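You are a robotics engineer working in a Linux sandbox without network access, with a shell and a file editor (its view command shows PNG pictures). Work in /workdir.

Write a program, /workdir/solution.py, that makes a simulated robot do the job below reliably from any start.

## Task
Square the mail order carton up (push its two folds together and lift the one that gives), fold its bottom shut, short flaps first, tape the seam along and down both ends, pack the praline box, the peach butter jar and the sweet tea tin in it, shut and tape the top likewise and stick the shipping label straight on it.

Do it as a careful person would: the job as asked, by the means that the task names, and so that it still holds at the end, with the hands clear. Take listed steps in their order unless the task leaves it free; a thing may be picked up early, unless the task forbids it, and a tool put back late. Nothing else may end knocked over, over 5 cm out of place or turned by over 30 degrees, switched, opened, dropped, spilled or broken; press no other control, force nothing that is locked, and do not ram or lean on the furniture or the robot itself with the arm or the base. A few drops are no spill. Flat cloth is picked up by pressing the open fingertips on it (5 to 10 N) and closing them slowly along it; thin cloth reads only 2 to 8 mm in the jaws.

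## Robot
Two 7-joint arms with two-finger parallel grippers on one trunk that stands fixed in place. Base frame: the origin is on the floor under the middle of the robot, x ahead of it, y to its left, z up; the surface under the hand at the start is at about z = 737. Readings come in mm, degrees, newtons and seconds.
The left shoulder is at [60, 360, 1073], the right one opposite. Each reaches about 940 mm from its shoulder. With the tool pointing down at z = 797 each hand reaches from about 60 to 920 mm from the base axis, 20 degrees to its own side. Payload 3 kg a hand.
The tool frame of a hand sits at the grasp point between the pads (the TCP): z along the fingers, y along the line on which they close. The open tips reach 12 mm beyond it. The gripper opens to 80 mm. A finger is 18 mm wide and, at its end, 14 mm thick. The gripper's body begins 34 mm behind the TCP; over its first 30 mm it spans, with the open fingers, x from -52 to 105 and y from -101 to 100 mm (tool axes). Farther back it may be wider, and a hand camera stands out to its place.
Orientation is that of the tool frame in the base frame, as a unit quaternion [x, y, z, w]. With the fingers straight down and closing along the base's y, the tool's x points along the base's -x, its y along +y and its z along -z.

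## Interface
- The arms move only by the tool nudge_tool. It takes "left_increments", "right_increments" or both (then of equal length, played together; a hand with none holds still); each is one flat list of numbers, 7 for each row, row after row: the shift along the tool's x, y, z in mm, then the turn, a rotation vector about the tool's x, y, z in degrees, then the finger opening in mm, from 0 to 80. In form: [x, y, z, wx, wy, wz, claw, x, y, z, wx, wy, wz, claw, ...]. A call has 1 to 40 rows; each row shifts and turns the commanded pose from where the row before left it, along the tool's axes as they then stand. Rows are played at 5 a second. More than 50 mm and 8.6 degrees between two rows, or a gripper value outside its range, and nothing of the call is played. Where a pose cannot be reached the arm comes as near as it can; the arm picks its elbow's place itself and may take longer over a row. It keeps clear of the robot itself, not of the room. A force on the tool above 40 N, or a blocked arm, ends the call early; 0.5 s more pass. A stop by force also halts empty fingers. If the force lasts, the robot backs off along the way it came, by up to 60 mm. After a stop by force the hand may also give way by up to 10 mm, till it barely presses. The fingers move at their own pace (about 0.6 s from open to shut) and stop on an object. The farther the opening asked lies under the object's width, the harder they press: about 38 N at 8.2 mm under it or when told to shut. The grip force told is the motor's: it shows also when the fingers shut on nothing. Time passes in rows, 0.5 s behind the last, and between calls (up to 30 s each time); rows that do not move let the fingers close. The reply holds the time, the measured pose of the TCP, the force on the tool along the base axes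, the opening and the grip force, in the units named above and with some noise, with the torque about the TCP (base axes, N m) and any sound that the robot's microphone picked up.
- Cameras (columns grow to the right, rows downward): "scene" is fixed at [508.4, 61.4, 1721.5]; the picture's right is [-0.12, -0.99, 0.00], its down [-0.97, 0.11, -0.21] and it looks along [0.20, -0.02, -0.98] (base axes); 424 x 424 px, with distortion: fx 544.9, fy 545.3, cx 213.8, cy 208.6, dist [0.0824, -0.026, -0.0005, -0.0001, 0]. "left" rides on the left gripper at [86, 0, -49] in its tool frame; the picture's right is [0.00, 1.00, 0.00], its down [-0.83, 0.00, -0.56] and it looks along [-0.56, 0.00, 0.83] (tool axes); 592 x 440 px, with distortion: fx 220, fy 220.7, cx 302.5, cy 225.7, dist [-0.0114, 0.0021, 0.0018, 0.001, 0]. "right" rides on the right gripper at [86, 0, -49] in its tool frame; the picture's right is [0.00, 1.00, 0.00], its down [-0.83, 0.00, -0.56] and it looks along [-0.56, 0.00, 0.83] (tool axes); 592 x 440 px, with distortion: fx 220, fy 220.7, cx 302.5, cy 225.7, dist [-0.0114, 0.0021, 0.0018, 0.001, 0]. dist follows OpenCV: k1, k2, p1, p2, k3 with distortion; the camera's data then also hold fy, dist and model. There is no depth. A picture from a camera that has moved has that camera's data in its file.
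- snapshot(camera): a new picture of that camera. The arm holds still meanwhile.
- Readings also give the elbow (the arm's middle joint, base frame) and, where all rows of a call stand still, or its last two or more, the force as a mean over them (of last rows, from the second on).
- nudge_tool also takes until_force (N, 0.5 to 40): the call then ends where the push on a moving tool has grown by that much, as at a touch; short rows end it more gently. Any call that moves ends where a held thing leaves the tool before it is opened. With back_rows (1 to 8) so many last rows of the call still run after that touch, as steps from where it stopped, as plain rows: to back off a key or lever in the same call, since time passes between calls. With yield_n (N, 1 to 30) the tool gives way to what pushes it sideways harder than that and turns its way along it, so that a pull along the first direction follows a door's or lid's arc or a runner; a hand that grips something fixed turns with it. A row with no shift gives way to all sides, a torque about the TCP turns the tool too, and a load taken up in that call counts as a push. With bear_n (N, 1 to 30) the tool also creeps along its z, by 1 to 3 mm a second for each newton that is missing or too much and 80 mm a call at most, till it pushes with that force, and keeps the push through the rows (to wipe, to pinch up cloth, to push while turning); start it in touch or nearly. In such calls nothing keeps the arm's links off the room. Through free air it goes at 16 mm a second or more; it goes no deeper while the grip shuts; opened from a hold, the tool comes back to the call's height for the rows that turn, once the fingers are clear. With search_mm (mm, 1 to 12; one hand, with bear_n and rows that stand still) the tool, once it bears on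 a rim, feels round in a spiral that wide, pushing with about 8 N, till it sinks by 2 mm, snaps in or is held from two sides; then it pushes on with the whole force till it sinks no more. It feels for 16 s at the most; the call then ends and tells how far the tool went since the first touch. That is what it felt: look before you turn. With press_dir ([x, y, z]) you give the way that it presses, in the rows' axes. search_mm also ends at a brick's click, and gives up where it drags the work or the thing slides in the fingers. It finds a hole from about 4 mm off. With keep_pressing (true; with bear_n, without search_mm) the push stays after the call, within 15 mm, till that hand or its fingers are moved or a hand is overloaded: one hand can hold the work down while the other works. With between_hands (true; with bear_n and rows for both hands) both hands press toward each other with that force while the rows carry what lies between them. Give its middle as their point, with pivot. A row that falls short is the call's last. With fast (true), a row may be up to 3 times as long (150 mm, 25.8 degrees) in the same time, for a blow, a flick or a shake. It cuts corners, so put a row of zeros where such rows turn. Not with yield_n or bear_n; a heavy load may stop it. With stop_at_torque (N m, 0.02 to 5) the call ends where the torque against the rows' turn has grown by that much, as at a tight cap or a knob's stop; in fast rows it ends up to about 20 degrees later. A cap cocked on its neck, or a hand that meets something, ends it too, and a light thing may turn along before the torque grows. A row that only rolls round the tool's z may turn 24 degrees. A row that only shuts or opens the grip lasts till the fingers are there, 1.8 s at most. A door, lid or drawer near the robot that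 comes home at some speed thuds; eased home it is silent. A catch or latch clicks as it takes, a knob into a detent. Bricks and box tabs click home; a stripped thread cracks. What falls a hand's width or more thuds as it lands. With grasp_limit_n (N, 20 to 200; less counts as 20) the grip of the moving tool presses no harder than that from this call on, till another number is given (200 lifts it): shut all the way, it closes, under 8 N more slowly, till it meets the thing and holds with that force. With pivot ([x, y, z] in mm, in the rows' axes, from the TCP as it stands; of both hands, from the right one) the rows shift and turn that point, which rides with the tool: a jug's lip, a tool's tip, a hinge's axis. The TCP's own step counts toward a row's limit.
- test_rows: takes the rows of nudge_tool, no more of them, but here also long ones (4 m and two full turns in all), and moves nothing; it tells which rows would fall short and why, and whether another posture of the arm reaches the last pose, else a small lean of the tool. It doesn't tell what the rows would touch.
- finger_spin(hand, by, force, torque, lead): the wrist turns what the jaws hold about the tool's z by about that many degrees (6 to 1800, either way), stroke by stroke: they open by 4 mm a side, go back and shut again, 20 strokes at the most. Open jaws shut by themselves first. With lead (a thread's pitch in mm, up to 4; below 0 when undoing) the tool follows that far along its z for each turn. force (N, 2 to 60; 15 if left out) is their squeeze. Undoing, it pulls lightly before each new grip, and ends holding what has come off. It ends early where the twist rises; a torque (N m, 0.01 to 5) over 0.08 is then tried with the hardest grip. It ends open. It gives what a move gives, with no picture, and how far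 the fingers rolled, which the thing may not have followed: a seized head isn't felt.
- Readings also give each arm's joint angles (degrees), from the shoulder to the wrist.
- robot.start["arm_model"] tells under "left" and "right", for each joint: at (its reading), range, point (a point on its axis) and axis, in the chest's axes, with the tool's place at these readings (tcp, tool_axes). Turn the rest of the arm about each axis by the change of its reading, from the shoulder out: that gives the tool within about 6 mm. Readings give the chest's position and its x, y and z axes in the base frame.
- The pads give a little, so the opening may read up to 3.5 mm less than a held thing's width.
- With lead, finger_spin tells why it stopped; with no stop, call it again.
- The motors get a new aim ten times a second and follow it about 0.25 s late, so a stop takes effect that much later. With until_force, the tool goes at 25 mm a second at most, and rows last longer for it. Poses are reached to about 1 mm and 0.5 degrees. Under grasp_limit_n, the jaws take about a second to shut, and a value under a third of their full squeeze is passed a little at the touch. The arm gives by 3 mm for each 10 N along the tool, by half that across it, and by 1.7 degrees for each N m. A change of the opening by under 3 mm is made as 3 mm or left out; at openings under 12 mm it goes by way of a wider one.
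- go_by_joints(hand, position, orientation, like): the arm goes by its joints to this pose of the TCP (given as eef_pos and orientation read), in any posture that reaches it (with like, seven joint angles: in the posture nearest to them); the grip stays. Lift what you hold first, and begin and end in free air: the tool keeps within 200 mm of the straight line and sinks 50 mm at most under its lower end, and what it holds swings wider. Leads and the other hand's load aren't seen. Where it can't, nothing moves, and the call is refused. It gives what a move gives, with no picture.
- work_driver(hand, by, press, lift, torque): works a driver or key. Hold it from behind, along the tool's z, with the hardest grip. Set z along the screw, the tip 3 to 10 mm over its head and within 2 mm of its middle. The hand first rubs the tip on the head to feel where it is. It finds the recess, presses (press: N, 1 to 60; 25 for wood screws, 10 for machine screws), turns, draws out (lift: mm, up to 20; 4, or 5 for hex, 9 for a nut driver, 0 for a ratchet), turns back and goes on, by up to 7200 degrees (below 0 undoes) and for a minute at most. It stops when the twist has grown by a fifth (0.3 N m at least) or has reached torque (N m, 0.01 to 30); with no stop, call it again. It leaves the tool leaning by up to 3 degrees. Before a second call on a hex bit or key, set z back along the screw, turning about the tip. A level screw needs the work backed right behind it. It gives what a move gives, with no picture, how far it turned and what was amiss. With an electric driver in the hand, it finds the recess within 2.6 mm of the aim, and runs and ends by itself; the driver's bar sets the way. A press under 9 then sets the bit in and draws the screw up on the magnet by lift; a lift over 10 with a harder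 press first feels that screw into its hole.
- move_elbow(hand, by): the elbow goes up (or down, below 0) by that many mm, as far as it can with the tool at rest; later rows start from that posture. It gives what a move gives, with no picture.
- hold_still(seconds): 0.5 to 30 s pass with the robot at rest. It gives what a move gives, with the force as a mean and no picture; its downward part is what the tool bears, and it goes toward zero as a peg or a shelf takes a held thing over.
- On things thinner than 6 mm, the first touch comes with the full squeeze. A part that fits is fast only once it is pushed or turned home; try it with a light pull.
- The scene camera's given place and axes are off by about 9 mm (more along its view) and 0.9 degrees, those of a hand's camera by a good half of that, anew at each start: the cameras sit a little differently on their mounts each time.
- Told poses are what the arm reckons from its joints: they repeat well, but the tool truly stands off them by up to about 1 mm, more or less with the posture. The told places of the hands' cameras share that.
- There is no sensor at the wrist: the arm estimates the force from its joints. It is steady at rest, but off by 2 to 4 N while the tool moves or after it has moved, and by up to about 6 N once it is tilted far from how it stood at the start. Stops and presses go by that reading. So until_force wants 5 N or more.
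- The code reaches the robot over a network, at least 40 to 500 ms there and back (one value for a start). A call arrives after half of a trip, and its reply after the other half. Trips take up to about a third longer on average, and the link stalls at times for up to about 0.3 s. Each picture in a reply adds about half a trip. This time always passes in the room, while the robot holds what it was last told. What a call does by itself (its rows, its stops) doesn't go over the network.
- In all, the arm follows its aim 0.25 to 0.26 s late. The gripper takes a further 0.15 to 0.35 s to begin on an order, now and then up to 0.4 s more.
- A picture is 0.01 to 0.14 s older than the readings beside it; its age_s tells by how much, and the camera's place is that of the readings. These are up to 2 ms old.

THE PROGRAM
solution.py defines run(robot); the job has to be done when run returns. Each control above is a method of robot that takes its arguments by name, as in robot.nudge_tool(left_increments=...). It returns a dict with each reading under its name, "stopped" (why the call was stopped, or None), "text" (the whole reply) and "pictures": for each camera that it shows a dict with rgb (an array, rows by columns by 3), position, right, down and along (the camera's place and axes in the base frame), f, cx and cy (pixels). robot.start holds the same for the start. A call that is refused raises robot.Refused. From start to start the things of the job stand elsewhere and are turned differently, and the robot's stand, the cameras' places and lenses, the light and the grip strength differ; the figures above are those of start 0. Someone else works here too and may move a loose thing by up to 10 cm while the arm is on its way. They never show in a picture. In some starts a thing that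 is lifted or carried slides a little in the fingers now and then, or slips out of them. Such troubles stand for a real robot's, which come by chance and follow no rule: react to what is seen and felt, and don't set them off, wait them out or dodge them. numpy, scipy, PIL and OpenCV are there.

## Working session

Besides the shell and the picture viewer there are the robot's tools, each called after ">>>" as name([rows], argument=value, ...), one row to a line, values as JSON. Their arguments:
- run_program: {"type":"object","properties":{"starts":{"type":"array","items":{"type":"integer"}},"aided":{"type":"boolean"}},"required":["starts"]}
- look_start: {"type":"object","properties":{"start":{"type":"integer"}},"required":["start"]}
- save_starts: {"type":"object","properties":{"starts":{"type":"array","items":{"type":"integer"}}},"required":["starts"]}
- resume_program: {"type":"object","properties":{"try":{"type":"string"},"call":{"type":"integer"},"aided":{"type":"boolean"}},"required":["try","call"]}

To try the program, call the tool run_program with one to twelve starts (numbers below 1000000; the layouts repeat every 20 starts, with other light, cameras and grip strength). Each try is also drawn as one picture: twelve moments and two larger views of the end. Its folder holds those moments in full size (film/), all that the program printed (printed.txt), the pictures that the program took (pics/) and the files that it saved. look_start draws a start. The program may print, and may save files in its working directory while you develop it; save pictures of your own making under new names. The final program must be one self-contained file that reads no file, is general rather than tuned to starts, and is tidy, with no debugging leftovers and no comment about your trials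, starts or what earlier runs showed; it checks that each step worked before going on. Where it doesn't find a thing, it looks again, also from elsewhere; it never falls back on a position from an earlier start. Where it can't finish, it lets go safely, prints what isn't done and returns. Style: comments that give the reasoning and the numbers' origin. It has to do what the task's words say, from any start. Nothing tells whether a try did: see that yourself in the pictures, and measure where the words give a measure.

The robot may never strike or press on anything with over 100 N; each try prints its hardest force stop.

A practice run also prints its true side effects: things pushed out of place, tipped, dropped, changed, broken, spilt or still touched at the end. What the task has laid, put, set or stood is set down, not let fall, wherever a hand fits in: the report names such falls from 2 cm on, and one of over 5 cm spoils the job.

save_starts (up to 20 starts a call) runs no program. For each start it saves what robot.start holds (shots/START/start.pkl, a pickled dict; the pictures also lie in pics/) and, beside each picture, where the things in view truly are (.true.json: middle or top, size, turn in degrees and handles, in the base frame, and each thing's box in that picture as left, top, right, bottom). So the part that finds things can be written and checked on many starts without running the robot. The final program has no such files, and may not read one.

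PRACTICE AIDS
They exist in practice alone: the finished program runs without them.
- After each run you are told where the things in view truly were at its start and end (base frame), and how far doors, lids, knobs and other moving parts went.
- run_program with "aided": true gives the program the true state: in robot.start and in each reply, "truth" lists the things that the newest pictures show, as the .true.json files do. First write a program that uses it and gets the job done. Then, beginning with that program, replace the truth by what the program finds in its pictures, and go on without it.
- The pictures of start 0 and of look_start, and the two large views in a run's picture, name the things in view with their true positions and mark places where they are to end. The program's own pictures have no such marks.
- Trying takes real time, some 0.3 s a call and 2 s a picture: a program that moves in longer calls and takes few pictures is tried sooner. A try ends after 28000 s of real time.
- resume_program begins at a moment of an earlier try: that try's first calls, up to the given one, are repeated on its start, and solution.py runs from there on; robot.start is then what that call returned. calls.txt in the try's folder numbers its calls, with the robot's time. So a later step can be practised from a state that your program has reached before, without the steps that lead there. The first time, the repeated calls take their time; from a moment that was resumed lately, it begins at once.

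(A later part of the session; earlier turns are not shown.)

>>> run_program(starts=[220,221,222,223,224,225,226,227,228,229])

```text
start 220: the program ran to its end; ended at 1141 s after 533 calls; force stops 0; side effects: none; picture: runs/090_start220/film.png
truly, at the start (base frame, mm): praline box middle [664.0, 274.0, 760.0], turned -36.0 degrees; mail order carton inside top [691.0, 16.0, 813.0], turned -108.0 degrees; peach butter jar middle [596.0, -358.0, 773.0], turned -73.0 degrees; sweet tea tin middle [669.0, 162.0, 773.0], turned 84.0 degrees; shipping label middle [783.0, 249.0, 815.0], turned -105.0 degrees; mail order carton right bottom flap middle [604.0, -135.0, 744.0], turned to -0.0 degrees (shut 90.0, open 0.0); mail order carton back bottom flap middle [609.0, -105.0, 750.0], turned to 0.0 degrees (shut 90.0, open 0.0); label feeder middle [813.0, 241.0, 777.0], turned -105.0 degrees; mail order carton left bottom flap middle [664.0, 56.0, 748.0], turned to 0.0 degrees (shut 90.0, open 0.0); mail order carton back wall middle [691.0, -131.0, 750.0], turned to 178.0 degrees (shut 90.0, open 0.0); mail order carton front bottom flap middle [651.0, 28.0, 742.0], turned to 0.0 degrees (shut 90.0, open 0.0); red tape gun middle [757.0, -391.0, 769.0], turned 30.0 degrees; mail order carton back top flap middle [774.0, -157.0, 750.0], turned to 0.0 degrees (shut 90.0, open 0.0); mail order carton left wall middle [743.0, 31.0, 748.0], turned to 2.0 degrees (shut 90.0, open 0.0)
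truly, at the end (base frame, mm): mail order carton middle [655.0, -80.0, 792.0], turned 174.0 degrees; shipping label middle [659.0, -39.0, 845.0], turned -96.0 degrees; mail order carton front top flap middle [659.0, -44.0, 843.0], turned to 90.2 degrees (shut 90.0, open 0.0); mail order carton back top flap middle [666.0, 27.0, 843.0], turned to 90.3 degrees (shut 90.0, open 0.0); mail order carton right top flap middle [597.0, -1.0, 839.0], turned to 89.9 degrees (shut 90.0, open 0.0); mail order carton left top flap middle [728.0, -16.0, 839.0], turned to 89.9 degrees (shut 90.0, open 0.0); mail order carton back wall middle [670.0, 63.0, 792.0], turned to 90.2 degrees (shut 90.0, open 0.0); mail order carton right wall middle [561.0, 3.0, 792.0], turned to 89.8 degrees (shut 90.0, open 0.0); mail order carton left wall middle [764.0, -19.0, 792.0], turned to 89.8 degrees (shut 90.0, open 0.0); label feeder middle [813.0, 241.0, 777.0], turned -105.0 degrees; red tape gun middle [757.0, -390.0, 769.0], turned 30.0 degrees; carton leaflet middle [1004.0, -31.0, 872.0], turned -91.0 degrees
truly, parts that move: mail order carton right bottom flap turns from 90 (shut) to 0 (open) degrees: -0 at the start, -0 to 99.9 on the way, 89.7 at the end; mail order carton back bottom flap turns from 90 (shut) to 0 (open) degrees: 0 at the start, -2.6 to 90.3 on the way, 90 at the end; mail order carton left bottom flap turns from 90 (shut) to 0 (open) degrees: 0 at the start, 0 to 101.9 on the way, 89.7 at the end; mail order carton back wall turns from 90 (shut) to 0 (open) degrees: 178 at the start, 45 to 178 on the way, 90.2 at the end; mail order carton front bottom flap turns from 90 (shut) to 0 (open) degrees: 0 at the start, -0.4 to 90.3 on the way, 90 at the end; mail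 order carton back top flap turns from 90 (shut) to 0 (open) degrees: 0 at the start, -114.7 to 90.5 on the way, 90.3 at the end; mail order carton left wall turns from 90 (shut) to 0 (open) degrees: 2 at the start, 2 to 135 on the way, 89.8 at the end; mail order carton right wall turns from 90 (shut) to 0 (open) degrees: 2 at the start, 2 to 90.9 on the way, 89.8 at the end
The parcel is packed, taped and labelled.

start 221: the program ran to its end; ended at 1115 s after 583 calls; force stops 0; side effects: none; picture: runs/090_start221/film.png
truly, at the start (base frame, mm): mail order carton middle [709.0, -55.0, 739.0], turned -94.0 degrees; praline box middle [729.0, 164.0, 757.0], turned -61.0 degrees; mail order carton inside top [665.0, -52.0, 811.0], turned -94.0 degrees; peach butter jar middle [605.0, -369.0, 770.0], turned -84.0 degrees; sweet tea tin middle [617.0, 191.0, 771.0], turned -99.0 degrees; shipping label middle [832.0, 143.0, 812.0], turned -94.0 degrees; mail order carton back bottom flap middle [615.0, -189.0, 748.0], turned to 0.0 degrees (shut 90.0, open 0.0); mail order carton back wall middle [701.0, -195.0, 748.0], turned to 178.0 degrees (shut 90.0, open 0.0); mail order carton front bottom flap middle [623.0, -50.0, 739.0], turned to 0.0 degrees (shut 90.0, open 0.0); mail order carton left bottom flap middle [629.0, -20.0, 745.0], turned to 0.0 degrees (shut 90.0, open 0.0); mail order carton left wall middle [711.0, -25.0, 745.0], turned to 2.0 degrees (shut 90.0, open 0.0); mail order carton back top flap middle [787.0, -200.0, 748.0], turned to 0.0 degrees (shut 90.0, open 0.0); mail order carton front top flap middle [796.0, -61.0, 739.0], turned to 0.0 degrees (shut 90.0, open 0.0); mail order carton left top flap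 middle [794.0, -30.0, 745.0], turned to 0.0 degrees (shut 90.0, open 0.0); red tape gun middle [739.0, -444.0, 766.0], turned 6.0 degrees; label feeder middle [863.0, 141.0, 775.0], turned -94.0 degrees
truly, at the end (base frame, mm): mail order carton middle [654.0, -112.0, 790.0], turned 177.0 degrees; shipping label middle [654.0, -74.0, 842.0], turned -93.0 degrees; mail order carton front top flap middle [656.0, -76.0, 840.0], turned to 90.3 degrees (shut 90.0, open 0.0); mail order carton back top flap middle [659.0, -4.0, 840.0], turned to 90.3 degrees (shut 90.0, open 0.0); mail order carton right top flap middle [591.0, -37.0, 836.0], turned to 89.9 degrees (shut 90.0, open 0.0); mail order carton back wall middle [660.0, 32.0, 790.0], turned to 90.4 degrees (shut 90.0, open 0.0); mail order carton left top flap middle [724.0, -43.0, 836.0], turned to 89.9 degrees (shut 90.0, open 0.0); mail order carton right wall middle [556.0, -35.0, 790.0], turned to 89.6 degrees (shut 90.0, open 0.0); mail order carton left wall middle [759.0, -45.0, 790.0], turned to 89.6 degrees (shut 90.0, open 0.0); label feeder middle [863.0, 141.0, 775.0], turned -94.0 degrees; red tape gun middle [741.0, -444.0, 766.0], turned 7.0 degrees
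truly, parts that move: mail order carton back bottom flap turns from 90 (shut) to 0 (open) degrees: 0 at the start, -3.4 to 90.3 on the way, 90 at the end; mail order carton back wall turns from 90 (shut) to 0 (open) degrees: 178 at the start, 46 to 178 on the way, 90.4 at the end; mail order carton front bottom flap turns from 90 (shut) to 0 (open) degrees: 0 at the start, -1.5 to 90.3 on the way, 90 at the end; mail order carton left bottom flap turns from 90 (shut) to 0 (open) degrees: 0 at the start, 0 to 100.2 on the way, 89.7 at the end; mail order carton left wall turns from 90 (shut) to 0 (open) degrees: 2 at the start, 2 to 134 on the way, 89.6 at the end; mail order carton back top flap turns from 90 (shut) to 0 (open) degrees: 0 at the start, -115.9 to 90.4 on the way, 90.3 at the end; mail order carton front top flap turns from 90 (shut) to 0 (open) degrees: 0 at the start, -115.4 to 90.3 on the way, 90.3 at the end; mail order carton left top flap turns from 90 (shut) to 0 (open) degrees: 0 at the start, -8.2 to 101.1 on the way, 89.9 at the end
Trying to tape the top: it has slipped out of the right hand.
The parcel is packed, taped and labelled.

start 222: the program ran to its end; ended at 470 s after 299 calls; force stops 0; side effects: none; picture: runs/090_start222/film.png
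truly, at the start (base frame, mm): mail order carton middle [701.0, 49.0, 733.0], turned -100.0 degrees; praline box middle [691.0, 300.0, 751.0], turned -85.0 degrees; mail order carton inside top [657.0, 57.0, 805.0], turned -100.0 degrees; peach butter jar middle [626.0, -240.0, 764.0], turned -58.0 degrees; sweet tea tin middle [908.0, 158.0, 765.0], turned -66.0 degrees; shipping label middle [835.0, 303.0, 806.0], turned -77.0 degrees; mail order carton back bottom flap middle [591.0, -73.0, 742.0], turned to 0.0 degrees (shut 90.0, open 0.0); mail order carton back wall middle [676.0, -88.0, 742.0], turned to 178.0 degrees (shut 90.0, open 0.0); mail order carton back top flap middle [760.0, -104.0, 742.0], turned to 0.0 degrees (shut 90.0, open 0.0); mail order carton front bottom flap middle [616.0, 65.0, 733.0], turned to 0.0 degrees (shut 90.0, open 0.0); mail order carton left bottom flap middle [625.0, 94.0, 739.0], turned to 0.0 degrees (shut 90.0, open 0.0); mail order carton left wall middle [706.0, 79.0, 739.0], turned to 2.0 degrees (shut 90.0, open 0.0); mail order carton front top flap middle [786.0, 34.0, 733.0], turned to 0.0 degrees (shut 90.0, open 0.0); mail order carton left top flap middle [787.0, 64.0, 739.0], turned to 0.0 degrees (shut 90.0, open 0.0); red tape gun middle [851.0, -312.0, 760.0], turned -7.0 degrees
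truly, at the end (base frame, mm): mail order carton middle [701.0, 49.0, 733.0], turned -100.0 degrees; praline box middle [691.0, 300.0, 751.0], turned -85.0 degrees; mail order carton inside top [657.0, 57.0, 805.0], turned -100.0 degrees; peach butter jar middle [626.0, -240.0, 764.0], turned -58.0 degrees; sweet tea tin middle [900.0, 67.0, 765.0], turned -64.0 degrees; shipping label middle [835.0, 303.0, 806.0], turned -77.0 degrees; mail order carton left bottom flap middle [625.0, 94.0, 739.0], turned to 0.0 degrees (shut 90.0, open 0.0); mail order carton right bottom flap middle [589.0, -103.0, 736.0], turned to -0.0 degrees (shut 90.0, open 0.0); mail order carton back bottom flap middle [591.0, -73.0, 742.0], turned to 0.0 degrees (shut 90.0, open 0.0); mail order carton right wall middle [670.0, -118.0, 736.0], turned to 2.0 degrees (shut 90.0, open 0.0); mail order carton front bottom flap middle [616.0, 65.0, 733.0], turned to 0.0 degrees (shut 90.0, open 0.0); mail order carton back wall middle [676.0, -88.0, 742.0], turned to 178.0 degrees (shut 90.0, open 0.0); mail order carton left wall middle [706.0, 79.0, 739.0], turned to 2.0 degrees (shut 90.0, open 0.0); mail order carton right top flap middle [751.0, -133.0, 736.0], turned to -0.0 degrees (shut 90.0, open 0.0); mail order carton back top flap middle [760.0, -104.0, 742.0], turned to 0.0 degrees (shut 90.0, open 0.0); mail order carton left top flap middle [787.0, 64.0, 739.0], turned to 0.0 degrees (shut 90.0, open 0.0)
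truly, parts that move: mail order carton back bottom flap turns from 90 (shut) to 0 (open) degrees: 0 at the start, 0 to 0 on the way, 0 at the end; mail order carton back wall turns from 90 (shut) to 0 (open) degrees: 178 at the start, 178 to 178 on the way, 178 at the end; mail order carton back top flap turns from 90 (shut) to 0 (open) degrees: 0 at the start, 0 to 0 on the way, 0 at the end; mail order carton front bottom flap turns from 90 (shut) to 0 (open) degrees: 0 at the start, 0 to 0 on the way, 0 at the end; mail order carton left bottom flap turns from 90 (shut) to 0 (open) degrees: 0 at the start, 0 to 0 on the way, 0 at the end; mail order carton left wall turns from 90 (shut) to 0 (open) degrees: 2 at the start, 2 to 2 on the way, 2 at the end; mail order carton front top flap turns from 90 (shut) to 0 (open) degrees: 0 at the start, 0 to 0 on the way, 0 at the end; mail order carton left top flap turns from 90 (shut) to 0 (open) degrees: 0 at the start, 0 to 0 on the way, 0 at the end
Trying to make room for the carton: the sweet tea tin cannot be got out of the way.
Trying to make room for the carton: the sweet tea tin cannot be got out of the way.
Trying to make room for the carton: the sweet tea tin cannot be got out of the way.
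Trying to make room for the carton: the sweet tea tin cannot be got out of the way.
Not done: make room for the carton; open the carton; square it up; stand it up; see it stand bottom up; fold the short bottom flaps; fold the long bottom flaps; tape the bottom; have the tape gun out of the way; turn the carton over; see it stand upright; spread the top flaps; pack the goods; fold the short top flaps; fold the long top flaps; tape the top; stick the label on; see the label sit straight; leave the tape gun in its place

start 223: the program ran to its end; ended at 993 s after 521 calls; force stops 0; side effects: none; picture: runs/090_start223/film.png
truly, at the start (base frame, mm): mail order carton middle [730.0, 55.0, 736.0], turned -87.0 degrees; praline box middle [730.0, 305.0, 754.0], turned 59.0 degrees; mail order carton inside top [686.0, 52.0, 807.0], turned -87.0 degrees; peach butter jar middle [663.0, -269.0, 767.0], turned -77.0 degrees; sweet tea tin middle [623.0, 329.0, 767.0], turned -46.0 degrees; shipping label middle [829.0, 266.0, 809.0], turned -87.0 degrees; mail order carton left bottom flap middle [646.0, 80.0, 742.0], turned to 0.0 degrees (shut 90.0, open 0.0); mail order carton back bottom flap middle [652.0, -90.0, 744.0], turned to 0.0 degrees (shut 90.0, open 0.0); mail order carton right bottom flap middle [657.0, -119.0, 738.0], turned to -0.0 degrees (shut 90.0, open 0.0); mail order carton front bottom flap middle [644.0, 50.0, 736.0], turned to 0.0 degrees (shut 90.0, open 0.0); mail order carton back wall middle [738.0, -85.0, 744.0], turned to 178.0 degrees (shut 90.0, open 0.0); mail order carton left wall middle [729.0, 85.0, 742.0], turned to 2.0 degrees (shut 90.0, open 0.0); label feeder middle [860.0, 267.0, 771.0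], turned -87.0 degrees; red tape gun middle [805.0, -328.0, 763.0], turned 13.0 degrees; mail order carton back top flap middle [824.0, -80.0, 744.0], turned to 0.0 degrees (shut 90.0, open 0.0); mail order carton left top flap middle [811.0, 89.0, 742.0], turned to 0.0 degrees (shut 90.0, open 0.0)
truly, at the end (base frame, mm): mail order carton middle [675.0, -59.0, 786.0], turned 177.0 degrees; shipping label middle [674.0, -20.0, 839.0], turned -93.0 degrees; mail order carton front top flap middle [677.0, -23.0, 837.0], turned to 90.3 degrees (shut 90.0, open 0.0); mail order carton back top flap middle [681.0, 49.0, 837.0], turned to 90.3 degrees (shut 90.0, open 0.0); mail order carton right top flap middle [613.0, 17.0, 833.0], turned to 89.9 degrees (shut 90.0, open 0.0); mail order carton back wall middle [683.0, 85.0, 786.0], turned to 90.1 degrees (shut 90.0, open 0.0); mail order carton left top flap middle [745.0, 9.0, 833.0], turned to 89.9 degrees (shut 90.0, open 0.0); mail order carton right wall middle [577.0, 19.0, 786.0], turned to 89.9 degrees (shut 90.0, open 0.0); mail order carton left wall middle [781.0, 7.0, 786.0], turned to 89.9 degrees (shut 90.0, open 0.0); label feeder middle [860.0, 267.0, 771.0], turned -87.0 degrees; red tape gun middle [805.0, -326.0, 763.0], turned 13.0 degrees
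truly, parts that move: mail order carton left bottom flap turns from 90 (shut) to 0 (open) degrees: 0 at the start, 0 to 99.9 on the way, 89.7 at the end; mail order carton back bottom flap turns from 90 (shut) to 0 (open) degrees: 0 at the start, -1.5 to 90.3 on the way, 90 at the end; mail order carton right bottom flap turns from 90 (shut) to 0 (open) degrees: -0 at the start, -0 to 99.1 on the way, 89.7 at the end; mail order carton front bottom flap turns from 90 (shut) to 0 (open) degrees: 0 at the start, -0.8 to 90.3 on the way, 90 at the end; mail order carton back wall turns from 90 (shut) to 0 (open) degrees: 178 at the start, 45 to 178 on the way, 90.1 at the end; mail order carton left wall turns from 90 (shut) to 0 (open) degrees: 2 at the start, 2 to 135 on the way, 89.9 at the end; mail order carton back top flap turns from 90 (shut) to 0 (open) degrees: 0 at the start, -114.3 to 90.4 on the way, 90.3 at the end; mail order carton left top flap turns from 90 (shut) to 0 (open) degrees: 0 at the start, -8.5 to 99.9 on the way, 89.9 at the end
The parcel is packed, taped and labelled.

start 224: the program ran to its end; ended at 1068 s after 531 calls; force stops 0; side effects: none; picture: runs/090_start224/film.png
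truly, at the start (base frame, mm): mail order carton middle [676.0, 11.0, 743.0], turned -72.0 degrees; praline box middle [616.0, 285.0, 761.0], turned 143.0 degrees; mail order carton inside top [634.0, -3.0, 815.0], turned -72.0 degrees; peach butter jar middle [633.0, -285.0, 774.0], turned -60.0 degrees; sweet tea tin middle [613.0, 180.0, 775.0], turned -162.0 degrees; shipping label middle [749.0, 266.0, 816.0], turned -74.0 degrees; mail order carton back bottom flap middle [637.0, -149.0, 752.0], turned to 0.0 degrees (shut 90.0, open 0.0); mail order carton front bottom flap middle [594.0, -16.0, 743.0], turned to 0.0 degrees (shut 90.0, open 0.0); mail order carton left bottom flap middle [588.0, 14.0, 749.0], turned to 0.0 degrees (shut 90.0, open 0.0); mail order carton back wall middle [719.0, -122.0, 752.0], turned to 178.0 degrees (shut 90.0, open 0.0); label feeder middle [779.0, 274.0, 779.0], turned -74.0 degrees; mail order carton left wall middle [667.0, 40.0, 749.0], turned to 2.0 degrees (shut 90.0, open 0.0); mail order carton back top flap middle [801.0, -96.0, 752.0], turned to 0.0 degrees (shut 90.0, open 0.0); red tape gun middle [744.0, -413.0, 770.0], turned 9.0 degrees; mail order carton left top flap middle [745.0, 65.0, 749.0], turned to 0.0 degrees (shut 90.0, open 0.0); mail order carton front top flap middle [758.0, 37.0, 743.0], turned to 0.0 degrees (shut 90.0, open 0.0)
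truly, at the end (base frame, mm): mail order carton middle [632.0, -86.0, 794.0], turned -173.0 degrees; shipping label middle [626.0, -48.0, 846.0], turned -82.0 degrees; mail order carton back top flap middle [619.0, 22.0, 844.0], turned to 90.3 degrees (shut 90.0, open 0.0); mail order carton front top flap middle [628.0, -50.0, 844.0], turned to 90.3 degrees (shut 90.0, open 0.0); mail order carton right top flap middle [558.0, -22.0, 840.0], turned to 89.9 degrees (shut 90.0, open 0.0); mail order carton back wall middle [615.0, 57.0, 794.0], turned to 90.3 degrees (shut 90.0, open 0.0); mail order carton left top flap middle [689.0, -7.0, 840.0], turned to 89.9 degrees (shut 90.0, open 0.0); mail order carton right wall middle [522.0, -26.0, 794.0], turned to 89.7 degrees (shut 90.0, open 0.0); mail order carton left wall middle [724.0, -2.0, 794.0], turned to 89.7 degrees (shut 90.0, open 0.0); label feeder middle [779.0, 274.0, 779.0], turned -74.0 degrees; red tape gun middle [745.0, -413.0, 770.0], turned 9.0 degrees
truly, parts that move: mail order carton back bottom flap turns from 90 (shut) to 0 (open) degrees: 0 at the start, -2.1 to 90.4 on the way, 90 at the end; mail order carton front bottom flap turns from 90 (shut) to 0 (open) degrees: 0 at the start, -0.4 to 90.3 on the way, 90 at the end; mail order carton left bottom flap turns from 90 (shut) to 0 (open) degrees: 0 at the start, 0 to 99.8 on the way, 89.7 at the end; mail order carton back wall turns from 90 (shut) to 0 (open) degrees: 178 at the start, 45 to 178 on the way, 90.3 at the end; mail order carton left wall turns from 90 (shut) to 0 (open) degrees: 2 at the start, 2 to 135 on the way, 89.7 at the end; mail order carton back top flap turns from 90 (shut) to 0 (open) degrees: 0 at the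 start, -116.3 to 90.4 on the way, 90.3 at the end; mail order carton left top flap turns from 90 (shut) to 0 (open) degrees: 0 at the start, -8.6 to 99.7 on the way, 89.9 at the end; mail order carton front top flap turns from 90 (shut) to 0 (open) degrees: 0 at the start, -115 to 90.3 on the way, 90.3 at the end
The parcel is packed, taped and labelled.

start 225: the program ran to its end; ended at 1028 s after 543 calls; force stops 0; side effects: none; picture: runs/090_start225/film.png
truly, at the start (base frame, mm): mail order carton middle [658.0, 35.0, 737.0], turned -88.0 degrees; praline box middle [711.0, 242.0, 755.0], turned -26.0 degrees; mail order carton inside top [614.0, 33.0, 809.0], turned -88.0 degrees; peach butter jar middle [675.0, -259.0, 768.0], turned -88.0 degrees; sweet tea tin middle [605.0, 257.0, 769.0], turned 162.0 degrees; shipping label middle [815.0, 242.0, 810.0], turned -84.0 degrees; mail order carton back wall middle [664.0, -105.0, 746.0], turned to 178.0 degrees (shut 90.0, open 0.0); mail order carton back bottom flap middle [578.0, -108.0, 746.0], turned to 0.0 degrees (shut 90.0, open 0.0); mail order carton back top flap middle [750.0, -101.0, 746.0], turned to 0.0 degrees (shut 90.0, open 0.0); mail order carton left bottom flap middle [574.0, 62.0, 743.0], turned to 0.0 degrees (shut 90.0, open 0.0); red tape gun middle [730.0, -347.0, 764.0], turned 14.0 degrees; mail order carton front bottom flap middle [572.0, 32.0, 737.0], turned to 0.0 degrees (shut 90.0, open 0.0); mail order carton left wall middle [657.0, 65.0, 743.0], turned to 2.0 degrees (shut 90.0, open 0.0); mail order carton front top flap middle [744.0, 39.0, 737.0], turned to 0.0 degrees (shut 90.0, open 0.0); mail order carton left top flap middle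 [739.0, 69.0, 743.0], turned to 0.0 degrees (shut 90.0, open 0.0); label feeder middle [846.0, 245.0, 773.0], turned -84.0 degrees
truly, at the end (base frame, mm): mail order carton middle [637.0, -58.0, 788.0], turned -180.0 degrees; shipping label middle [633.0, -19.0, 841.0], turned -90.0 degrees; mail order carton front top flap middle [637.0, -22.0, 838.0], turned to 90.3 degrees (shut 90.0, open 0.0); mail order carton back top flap middle [636.0, 50.0, 838.0], turned to 90.3 degrees (shut 90.0, open 0.0); mail order carton right top flap middle [570.0, 14.0, 834.0], turned to 89.9 degrees (shut 90.0, open 0.0); mail order carton back wall middle [636.0, 86.0, 788.0], turned to 90.2 degrees (shut 90.0, open 0.0); mail order carton left top flap middle [703.0, 14.0, 834.0], turned to 89.9 degrees (shut 90.0, open 0.0); mail order carton right wall middle [535.0, 14.0, 788.0], turned to 89.8 degrees (shut 90.0, open 0.0); mail order carton left wall middle [739.0, 15.0, 788.0], turned to 89.8 degrees (shut 90.0, open 0.0); label feeder middle [846.0, 245.0, 773.0], turned -84.0 degrees; red tape gun middle [731.0, -345.0, 764.0], turned 14.0 degrees
truly, parts that move: mail order carton back wall turns from 90 (shut) to 0 (open) degrees: 178 at the start, 45.2 to 178 on the way, 90.2 at the end; mail order carton back bottom flap turns from 90 (shut) to 0 (open) degrees: 0 at the start, -1.5 to 90.3 on the way, 90 at the end; mail order carton back top flap turns from 90 (shut) to 0 (open) degrees: 0 at the start, -116.6 to 90.4 on the way, 90.3 at the end; mail order carton left bottom flap turns from 90 (shut) to 0 (open) degrees: 0 at the start, 0 to 99.9 on the way, 89.7 at the end; mail order carton front bottom flap turns from 90 (shut) to 0 (open) degrees: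 0 at the start, -1.6 to 90.3 on the way, 90 at the end; mail order carton left wall turns from 90 (shut) to 0 (open) degrees: 2 at the start, 2 to 134.8 on the way, 89.8 at the end; mail order carton front top flap turns from 90 (shut) to 0 (open) degrees: 0 at the start, -115.3 to 90.3 on the way, 90.3 at the end; mail order carton left top flap turns from 90 (shut) to 0 (open) degrees: 0 at the start, -8.7 to 100.8 on the way, 89.9 at the end
The parcel is packed, taped and labelled.

start 226: the program ran to its end; ended at 1057 s after 546 calls; force stops 0; side effects: none; picture: runs/090_start226/film.png
truly, at the start (base frame, mm): mail order carton middle [690.0, -88.0, 736.0], turned -108.0 degrees; praline box middle [726.0, 209.0, 754.0], turned -144.0 degrees; mail order carton inside top [647.0, -74.0, 808.0], turned -108.0 degrees; peach butter jar middle [555.0, -423.0, 767.0], turned -94.0 degrees; sweet tea tin middle [622.0, 118.0, 768.0], turned -64.0 degrees; shipping label middle [834.0, 131.0, 809.0], turned -92.0 degrees; mail order carton right wall middle [637.0, -250.0, 738.0], turned to 2.0 degrees (shut 90.0, open 0.0); mail order carton right bottom flap middle [558.0, -224.0, 738.0], turned to -0.0 degrees (shut 90.0, open 0.0); mail order carton back wall middle [646.0, -221.0, 745.0], turned to 178.0 degrees (shut 90.0, open 0.0); mail order carton back bottom flap middle [564.0, -194.0, 745.0], turned to 0.0 degrees (shut 90.0, open 0.0); mail order carton right top flap middle [715.0, -275.0, 738.0], turned to -0.0 degrees (shut 90.0, open 0.0); mail order carton back top flap middle [728.0, -248.0, 745.0], turned to 0.0 degrees (shut 90.0, open 0.0); red tape gun middle [774.0, -471.0, 763.0], turned -3.0 degrees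; mail order carton front bottom flap middle [608.0, -61.0, 736.0], turned to 0.0 degrees (shut 90.0, open 0.0); mail order carton front top flap middle [772.0, -115.0, 736.0], turned to 0.0 degrees (shut 90.0, open 0.0); label feeder middle [864.0, 130.0, 772.0], turned -92.0 degrees
truly, at the end (base frame, mm): mail order carton middle [625.0, -121.0, 787.0], turned 175.0 degrees; shipping label middle [622.0, -81.0, 839.0], turned -95.0 degrees; mail order carton front top flap middle [628.0, -86.0, 837.0], turned to 90.3 degrees (shut 90.0, open 0.0); mail order carton back top flap middle [634.0, -14.0, 837.0], turned to 90.3 degrees (shut 90.0, open 0.0); mail order carton right top flap middle [565.0, -44.0, 833.0], turned to 89.9 degrees (shut 90.0, open 0.0); mail order carton back wall middle [638.0, 22.0, 787.0], turned to 90.0 degrees (shut 90.0, open 0.0); mail order carton left top flap middle [697.0, -55.0, 833.0], turned to 89.9 degrees (shut 90.0, open 0.0); mail order carton right wall middle [530.0, -41.0, 787.0], turned to 90.0 degrees (shut 90.0, open 0.0); mail order carton left wall middle [733.0, -58.0, 787.0], turned to 90.0 degrees (shut 90.0, open 0.0); label feeder middle [864.0, 130.0, 772.0], turned -92.0 degrees; red tape gun middle [773.0, -470.0, 763.0], turned -3.0 degrees
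truly, parts that move: mail order carton right wall turns from 90 (shut) to 0 (open) degrees: 2 at the start, 2 to 133.8 on the way, 90 at the end; mail order carton right bottom flap turns from 90 (shut) to 0 (open) degrees: -0 at the start, -0 to 99.2 on the way, 89.7 at the end; mail order carton back wall turns from 90 (shut) to 0 (open) degrees: 178 at the start, 46.2 to 178 on the way, 90 at the end; mail order carton back bottom flap turns from 90 (shut) to 0 (open) degrees: 0 at the start, -1.5 to 90.3 on the way, 90 at the end; mail order carton right top flap turns from 90 (shut) to 0 (open) degrees: -0 at the start, -96.6 to 108.5 on the way, 89.9 at the end; mail order carton back top flap turns from 90 (shut) to 0 (open) degrees: 0 at the start, -115.8 to 90.5 on the way, 90.3 at the end; mail order carton front bottom flap turns from 90 (shut) to 0 (open) degrees: 0 at the start, -1.5 to 90.3 on the way, 90 at the end; mail order carton front top flap turns from 90 (shut) to 0 (open) degrees: 0 at the start, -115.2 to 90.3 on the way, 90.3 at the end
The parcel is packed, taped and labelled.

start 227: the program ran to its end; ended at 497 s after 239 calls; force stops 0; side effects: mo gun is still touched; picture: runs/090_start227/film.png
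truly, at the start (base frame, mm): mail order carton middle [677.0, 137.0, 741.0], turned -83.0 degrees; praline box middle [666.0, 416.0, 759.0], turned 90.0 degrees; mail order carton inside top [633.0, 132.0, 812.0], turned -83.0 degrees; peach butter jar middle [632.0, -191.0, 772.0], turned -73.0 degrees; sweet tea tin middle [574.0, 354.0, 772.0], turned 162.0 degrees; shipping label middle [762.0, 354.0, 814.0], turned -83.0 degrees; mail order carton back bottom flap middle [609.0, -12.0, 750.0], turned to 0.0 degrees (shut 90.0, open 0.0); label feeder middle [793.0, 358.0, 776.0], turned -83.0 degrees; mail order carton left bottom flap middle [592.0, 157.0, 747.0], turned to 0.0 degrees (shut 90.0, open 0.0); mail order carton front bottom flap middle [592.0, 127.0, 741.0], turned to 0.0 degrees (shut 90.0, open 0.0); mail order carton left wall middle [674.0, 167.0, 747.0], turned to 2.0 degrees (shut 90.0, open 0.0); mail order carton back wall middle [694.0, -2.0, 750.0], turned to 178.0 degrees (shut 90.0, open 0.0)
truly, at the end (base frame, mm): mail order carton middle [623.0, -41.0, 860.0], turned -10.0 degrees; praline box middle [666.0, 416.0, 759.0], turned 90.0 degrees; mail order carton inside top [636.0, 30.0, 905.0], turned -10.0 degrees; peach butter jar middle [684.0, -360.0, 772.0], turned -73.0 degrees; sweet tea tin middle [574.0, 354.0, 772.0], turned 162.0 degrees; shipping label middle [762.0, 354.0, 814.0], turned -83.0 degrees; red tape gun middle [514.0, -196.0, 1295.0], turned -11.0 degrees; mail order carton back bottom flap middle [642.0, 66.0, 911.0], turned to 90.3 degrees (shut 90.0, open 0.0); mail order carton left bottom flap middle [571.0, 41.0, 907.0], turned to 89.9 degrees (shut 90.0, open 0.0); mail order carton front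 bottom flap middle [629.0, -6.0, 911.0], turned to 90.3 degrees (shut 90.0, open 0.0); mail order carton right bottom flap middle [701.0, 19.0, 907.0], turned to 89.9 degrees (shut 90.0, open 0.0); mail order carton back wall middle [648.0, 101.0, 860.0], turned to 90.3 degrees (shut 90.0, open 0.0); mail order carton left wall middle [535.0, 47.0, 860.0], turned to 89.7 degrees (shut 90.0, open 0.0); mail order carton right wall middle [736.0, 13.0, 860.0], turned to 89.7 degrees (shut 90.0, open 0.0); label feeder middle [793.0, 358.0, 776.0], turned -83.0 degrees
truly, parts that move: mail order carton back bottom flap turns from 90 (shut) to 0 (open) degrees: 0 at the start, -1.4 to 90.3 on the way, 90.3 at the end; mail order carton left bottom flap turns from 90 (shut) to 0 (open) degrees: 0 at the start, 0 to 100.3 on the way, 89.9 at the end; mail order carton front bottom flap turns from 90 (shut) to 0 (open) degrees: 0 at the start, -1.7 to 90.3 on the way, 90.3 at the end; mail order carton left wall turns from 90 (shut) to 0 (open) degrees: 2 at the start, 2 to 134 on the way, 89.7 at the end; mail order carton back wall turns from 90 (shut) to 0 (open) degrees: 178 at the start, 46 to 178 on the way, 90.3 at the end; mail order carton left top flap turns from 90 (shut) to 0 (open) degrees: 0 at the start, 0 to 0.4 on the way, 0.4 at the end; mail order carton front top flap turns from 90 (shut) to 0 (open) degrees: 0 at the start, -0.4 to 3.9 on the way, 0.2 at the end; mail order carton back top flap turns from 90 (shut) to 0 (open) degrees: 0 at the start, -0.9 to 3.7 on the way, 1.5 at the end
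Trying to tape the bottom: it found no way there; nothing moved.
Trying to tape the bottom: it found no way there; nothing moved.
Trying to tape the bottom: it found no way there; nothing moved.
Trying to tape the bottom: it found no way there; nothing moved.
Not done: tape the bottom; have the tape gun out of the way; turn the carton over; see it stand upright; spread the top flaps; pack the goods; fold the short top flaps; fold the long top flaps; tape the top; stick the label on; see the label sit straight; leave the tape gun in its place
The hands could not be drawn clear: it found no way there; nothing moved.

start 228: the program ran to its end; ended at 1216 s after 535 calls; force stops 0; side effects: none; picture: runs/090_start228/film.png
truly, at the start (base frame, mm): mail order carton middle [706.0, -15.0, 748.0], turned -92.0 degrees; praline box middle [689.0, 283.0, 766.0], turned -7.0 degrees; mail order carton inside top [661.0, -14.0, 820.0], turned -92.0 degrees; peach butter jar middle [621.0, -304.0, 779.0], turned -63.0 degrees; sweet tea tin middle [682.0, 153.0, 780.0], turned 124.0 degrees; shipping label middle [830.0, 188.0, 821.0], turned -88.0 degrees; mail order carton back bottom flap middle [614.0, -152.0, 757.0], turned to 0.0 degrees (shut 90.0, open 0.0); mail order carton back wall middle [701.0, -155.0, 757.0], turned to 178.0 degrees (shut 90.0, open 0.0); mail order carton front bottom flap middle [619.0, -12.0, 748.0], turned to 0.0 degrees (shut 90.0, open 0.0); mail order carton left bottom flap middle [624.0, 18.0, 754.0], turned to 0.0 degrees (shut 90.0, open 0.0); mail order carton back top flap middle [787.0, -158.0, 757.0], turned to 0.0 degrees (shut 90.0, open 0.0); mail order carton left wall middle [707.0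, 15.0, 754.0], turned to 2.0 degrees (shut 90.0, open 0.0); red tape gun middle [714.0, -440.0, 775.0], turned -1.0 degrees; mail order carton front top flap middle [792.0, -18.0, 748.0], turned to 0.0 degrees (shut 90.0, open 0.0); mail order carton left top flap middle [789.0, 12.0, 754.0], turned to 0.0 degrees (shut 90.0, open 0.0)
truly, at the end (base frame, mm): mail order carton middle [620.0, -93.0, 798.0], turned 175.0 degrees; shipping label middle [619.0, -51.0, 851.0], turned -96.0 degrees; mail order carton front top flap middle [623.0, -57.0, 849.0], turned to 90.2 degrees (shut 90.0, open 0.0); mail order carton back top flap middle [629.0, 15.0, 849.0], turned to 90.3 degrees (shut 90.0, open 0.0); mail order carton right top flap middle [560.0, -15.0, 845.0], turned to 89.9 degrees (shut 90.0, open 0.0); mail order carton back wall middle [632.0, 51.0, 799.0], turned to 90.2 degrees (shut 90.0, open 0.0); mail order carton left top flap middle [692.0, -26.0, 845.0], turned to 89.9 degrees (shut 90.0, open 0.0); mail order carton right wall middle [525.0, -12.0, 798.0], turned to 89.8 degrees (shut 90.0, open 0.0); mail order carton left wall middle [728.0, -29.0, 799.0], turned to 89.8 degrees (shut 90.0, open 0.0); label feeder middle [861.0, 189.0, 784.0], turned -88.0 degrees; red tape gun middle [712.0, -436.0, 775.0], turned -2.0 degrees
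truly, parts that move: mail order carton back bottom flap turns from 90 (shut) to 0 (open) degrees: 0 at the start, -2.2 to 90.3 on the way, 90 at the end; mail order carton back wall turns from 90 (shut) to 0 (open) degrees: 178 at the start, 45 to 178 on the way, 90.2 at the end; mail order carton front bottom flap turns from 90 (shut) to 0 (open) degrees: 0 at the start, -0.4 to 90.3 on the way, 90 at the end; mail order carton left bottom flap turns from 90 (shut) to 0 (open) degrees: 0 at the start, 0 to 102.8 on the way, 89.7 at the end; mail order carton back top flap turns from 90 (shut) to 0 (open) degrees: 0 at the start, -116.5 to 90.5 on the way, 90.3 at the end; mail order carton left wall turns from 90 (shut) to 0 (open) degrees: 2 at the start, 2 to 135 on the way, 89.8 at the end; mail order carton front top flap turns from 90 (shut) to 0 (open) degrees: 0 at the start, -115.9 to 90.3 on the way, 90.2 at the end; mail order carton left top flap turns from 90 (shut) to 0 (open) degrees: 0 at the start, -7.4 to 100.9 on the way, 89.9 at the end
The parcel is packed, taped and labelled.

start 229: the program ran to its end; ended at 1035 s after 553 calls; force stops 0; side effects: none; picture: runs/090_start229/film.png
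truly, at the start (base frame, mm): mail order carton middle [658.0, -44.0, 752.0], turned -80.0 degrees; praline box middle [661.0, 230.0, 770.0], turned 129.0 degrees; mail order carton inside top [614.0, -52.0, 823.0], turned -80.0 degrees; peach butter jar middle [564.0, -373.0, 783.0], turned -75.0 degrees; sweet tea tin middle [656.0, 125.0, 783.0], turned 102.0 degrees; shipping label middle [800.0, 130.0, 825.0], turned -52.0 degrees; mail order carton back bottom flap middle [598.0, -197.0, 760.0], turned to 0.0 degrees (shut 90.0, open 0.0); mail order carton front bottom flap middle [573.0, -60.0, 752.0], turned to 0.0 degrees (shut 90.0, open 0.0); mail order carton back wall middle [683.0, -182.0, 760.0], turned to 178.0 degrees (shut 90.0, open 0.0); mail order carton left bottom flap middle [571.0, -29.0, 758.0], turned to 0.0 degrees (shut 90.0, open 0.0); mail order carton left wall middle [653.0, -15.0, 758.0], turned to 2.0 degrees (shut 90.0, open 0.0); mail order carton back top flap middle [768.0, -167.0, 760.0], turned to 0.0 degrees (shut 90.0, open 0.0); label feeder middle [825.0, 149.0, 787.0], turned -52.0 degrees; mail order carton left top flap middle [734.0, 0.0, 758.0], turned to 0.0 degrees (shut 90.0, open 0.0); mail order carton front top flap middle [743.0, -29.0, 752.0], turned to 0.0 degrees (shut 90.0, open 0.0)
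truly, at the end (base frame, mm): mail order carton middle [618.0, -220.0, 802.0], turned 180.0 degrees; shipping label middle [614.0, -180.0, 855.0], turned -90.0 degrees; mail order carton back top flap middle [617.0, -112.0, 853.0], turned to 90.2 degrees (shut 90.0, open 0.0); mail order carton front top flap middle [618.0, -184.0, 853.0], turned to 90.2 degrees (shut 90.0, open 0.0); mail order carton right top flap middle [551.0, -148.0, 849.0], turned to 89.9 degrees (shut 90.0, open 0.0); mail order carton back wall middle [617.0, -76.0, 802.0], turned to 90.4 degrees (shut 90.0, open 0.0); mail order carton left top flap middle [684.0, -148.0, 849.0], turned to 89.9 degrees (shut 90.0, open 0.0); mail order carton right wall middle [515.0, -148.0, 802.0], turned to 89.6 degrees (shut 90.0, open 0.0); mail order carton left wall middle [719.0, -148.0, 802.0], turned to 89.6 degrees (shut 90.0, open 0.0); red tape gun middle [775.0, -466.0, 779.0], turned -8.0 degrees; label feeder middle [825.0, 149.0, 787.0], turned -52.0 degrees
truly, parts that move: mail order carton back bottom flap turns from 90 (shut) to 0 (open) degrees: 0 at the start, -1.8 to 90.3 on the way, 90 at the end; mail order carton front bottom flap turns from 90 (shut) to 0 (open) degrees: 0 at the start, -1.5 to 90.3 on the way, 90 at the end; mail order carton back wall turns from 90 (shut) to 0 (open) degrees: 178 at the start, 46.9 to 178 on the way, 90.4 at the end; mail order carton left bottom flap turns from 90 (shut) to 0 (open) degrees: 0 at the start, 0 to 101.2 on the way, 89.7 at the end; mail order carton left wall turns from 90 (shut) to 0 (open) degrees: 2 at the start, 2 to 133.1 on the way, 89.6 at the end; mail order carton back top flap turns from 90 (shut) to 0 (open)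 degrees: 0 at the start, -115.3 to 90.5 on the way, 90.2 at the end; mail order carton left top flap turns from 90 (shut) to 0 (open) degrees: 0 at the start, -10 to 99.2 on the way, 89.9 at the end; mail order carton front top flap turns from 90 (shut) to 0 (open) degrees: 0 at the start, -114.9 to 90.3 on the way, 90.2 at the end
The parcel is packed, taped and labelled.
```

```bash
cd /workdir && ls runs | tail -15 && ls runs/090_start227 runs/090_start222 && cat runs/090_start227/printed.txt && cat runs/090_start222/printed.txt && wc -l prog/*
```

```text
087_start206
087_start212
087_start217
088_start217
089_start217
090_start220
090_start221
090_start222
090_start223
090_start224
090_start225
090_start226
090_start227
090_start228
090_start229
runs/090_start222:
calls.txt
film
film.png
pics
printed.txt
solution.py

runs/090_start227:
calls.txt
film
film.png
pics
printed.txt
solution.py
Trying to tape the bottom: it found no way there; nothing moved.
Trying to tape the bottom: it found no way there; nothing moved.
Trying to tape the bottom: it found no way there; nothing moved.
Trying to tape the bottom: it found no way there; nothing moved.
Not done: tape the bottom; have the tape gun out of the way; turn the carton over; see it stand upright; spread the top flaps; pack the goods; fold the short top flaps; fold the long top flaps; tape the top; stick the label on; see the label sit straight; leave the tape gun in its place
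The hands could not be drawn clear: it found no way there; nothing moved.
Trying to make room for the carton: the sweet tea tin cannot be got out of the way.
Trying to make room for the carton: the sweet tea tin cannot be got out of the way.
Trying to make room for the carton: the sweet tea tin cannot be got out of the way.
Trying to make room for the carton: the sweet tea tin cannot be got out of the way.
Not done: make room for the carton; open the carton; square it up; stand it up; see it stand bottom up; fold the short bottom flaps; fold the long bottom flaps; tape the bottom; have the tape gun out of the way; turn the carton over; see it stand upright; spread the top flaps; pack the goods; fold the short top flaps; fold the long top flaps; tape the top; stick the label on; see the label sit straight; leave the tape gun in its place
   180 prog/10_geometry.py
   221 prog/20_arms.py
   298 prog/30_vision.py
   355 prog/35_things.py
  1207 prog/40_job.py
    53 prog/90_run.py
   137 prog/dev.py
  2451 total
```

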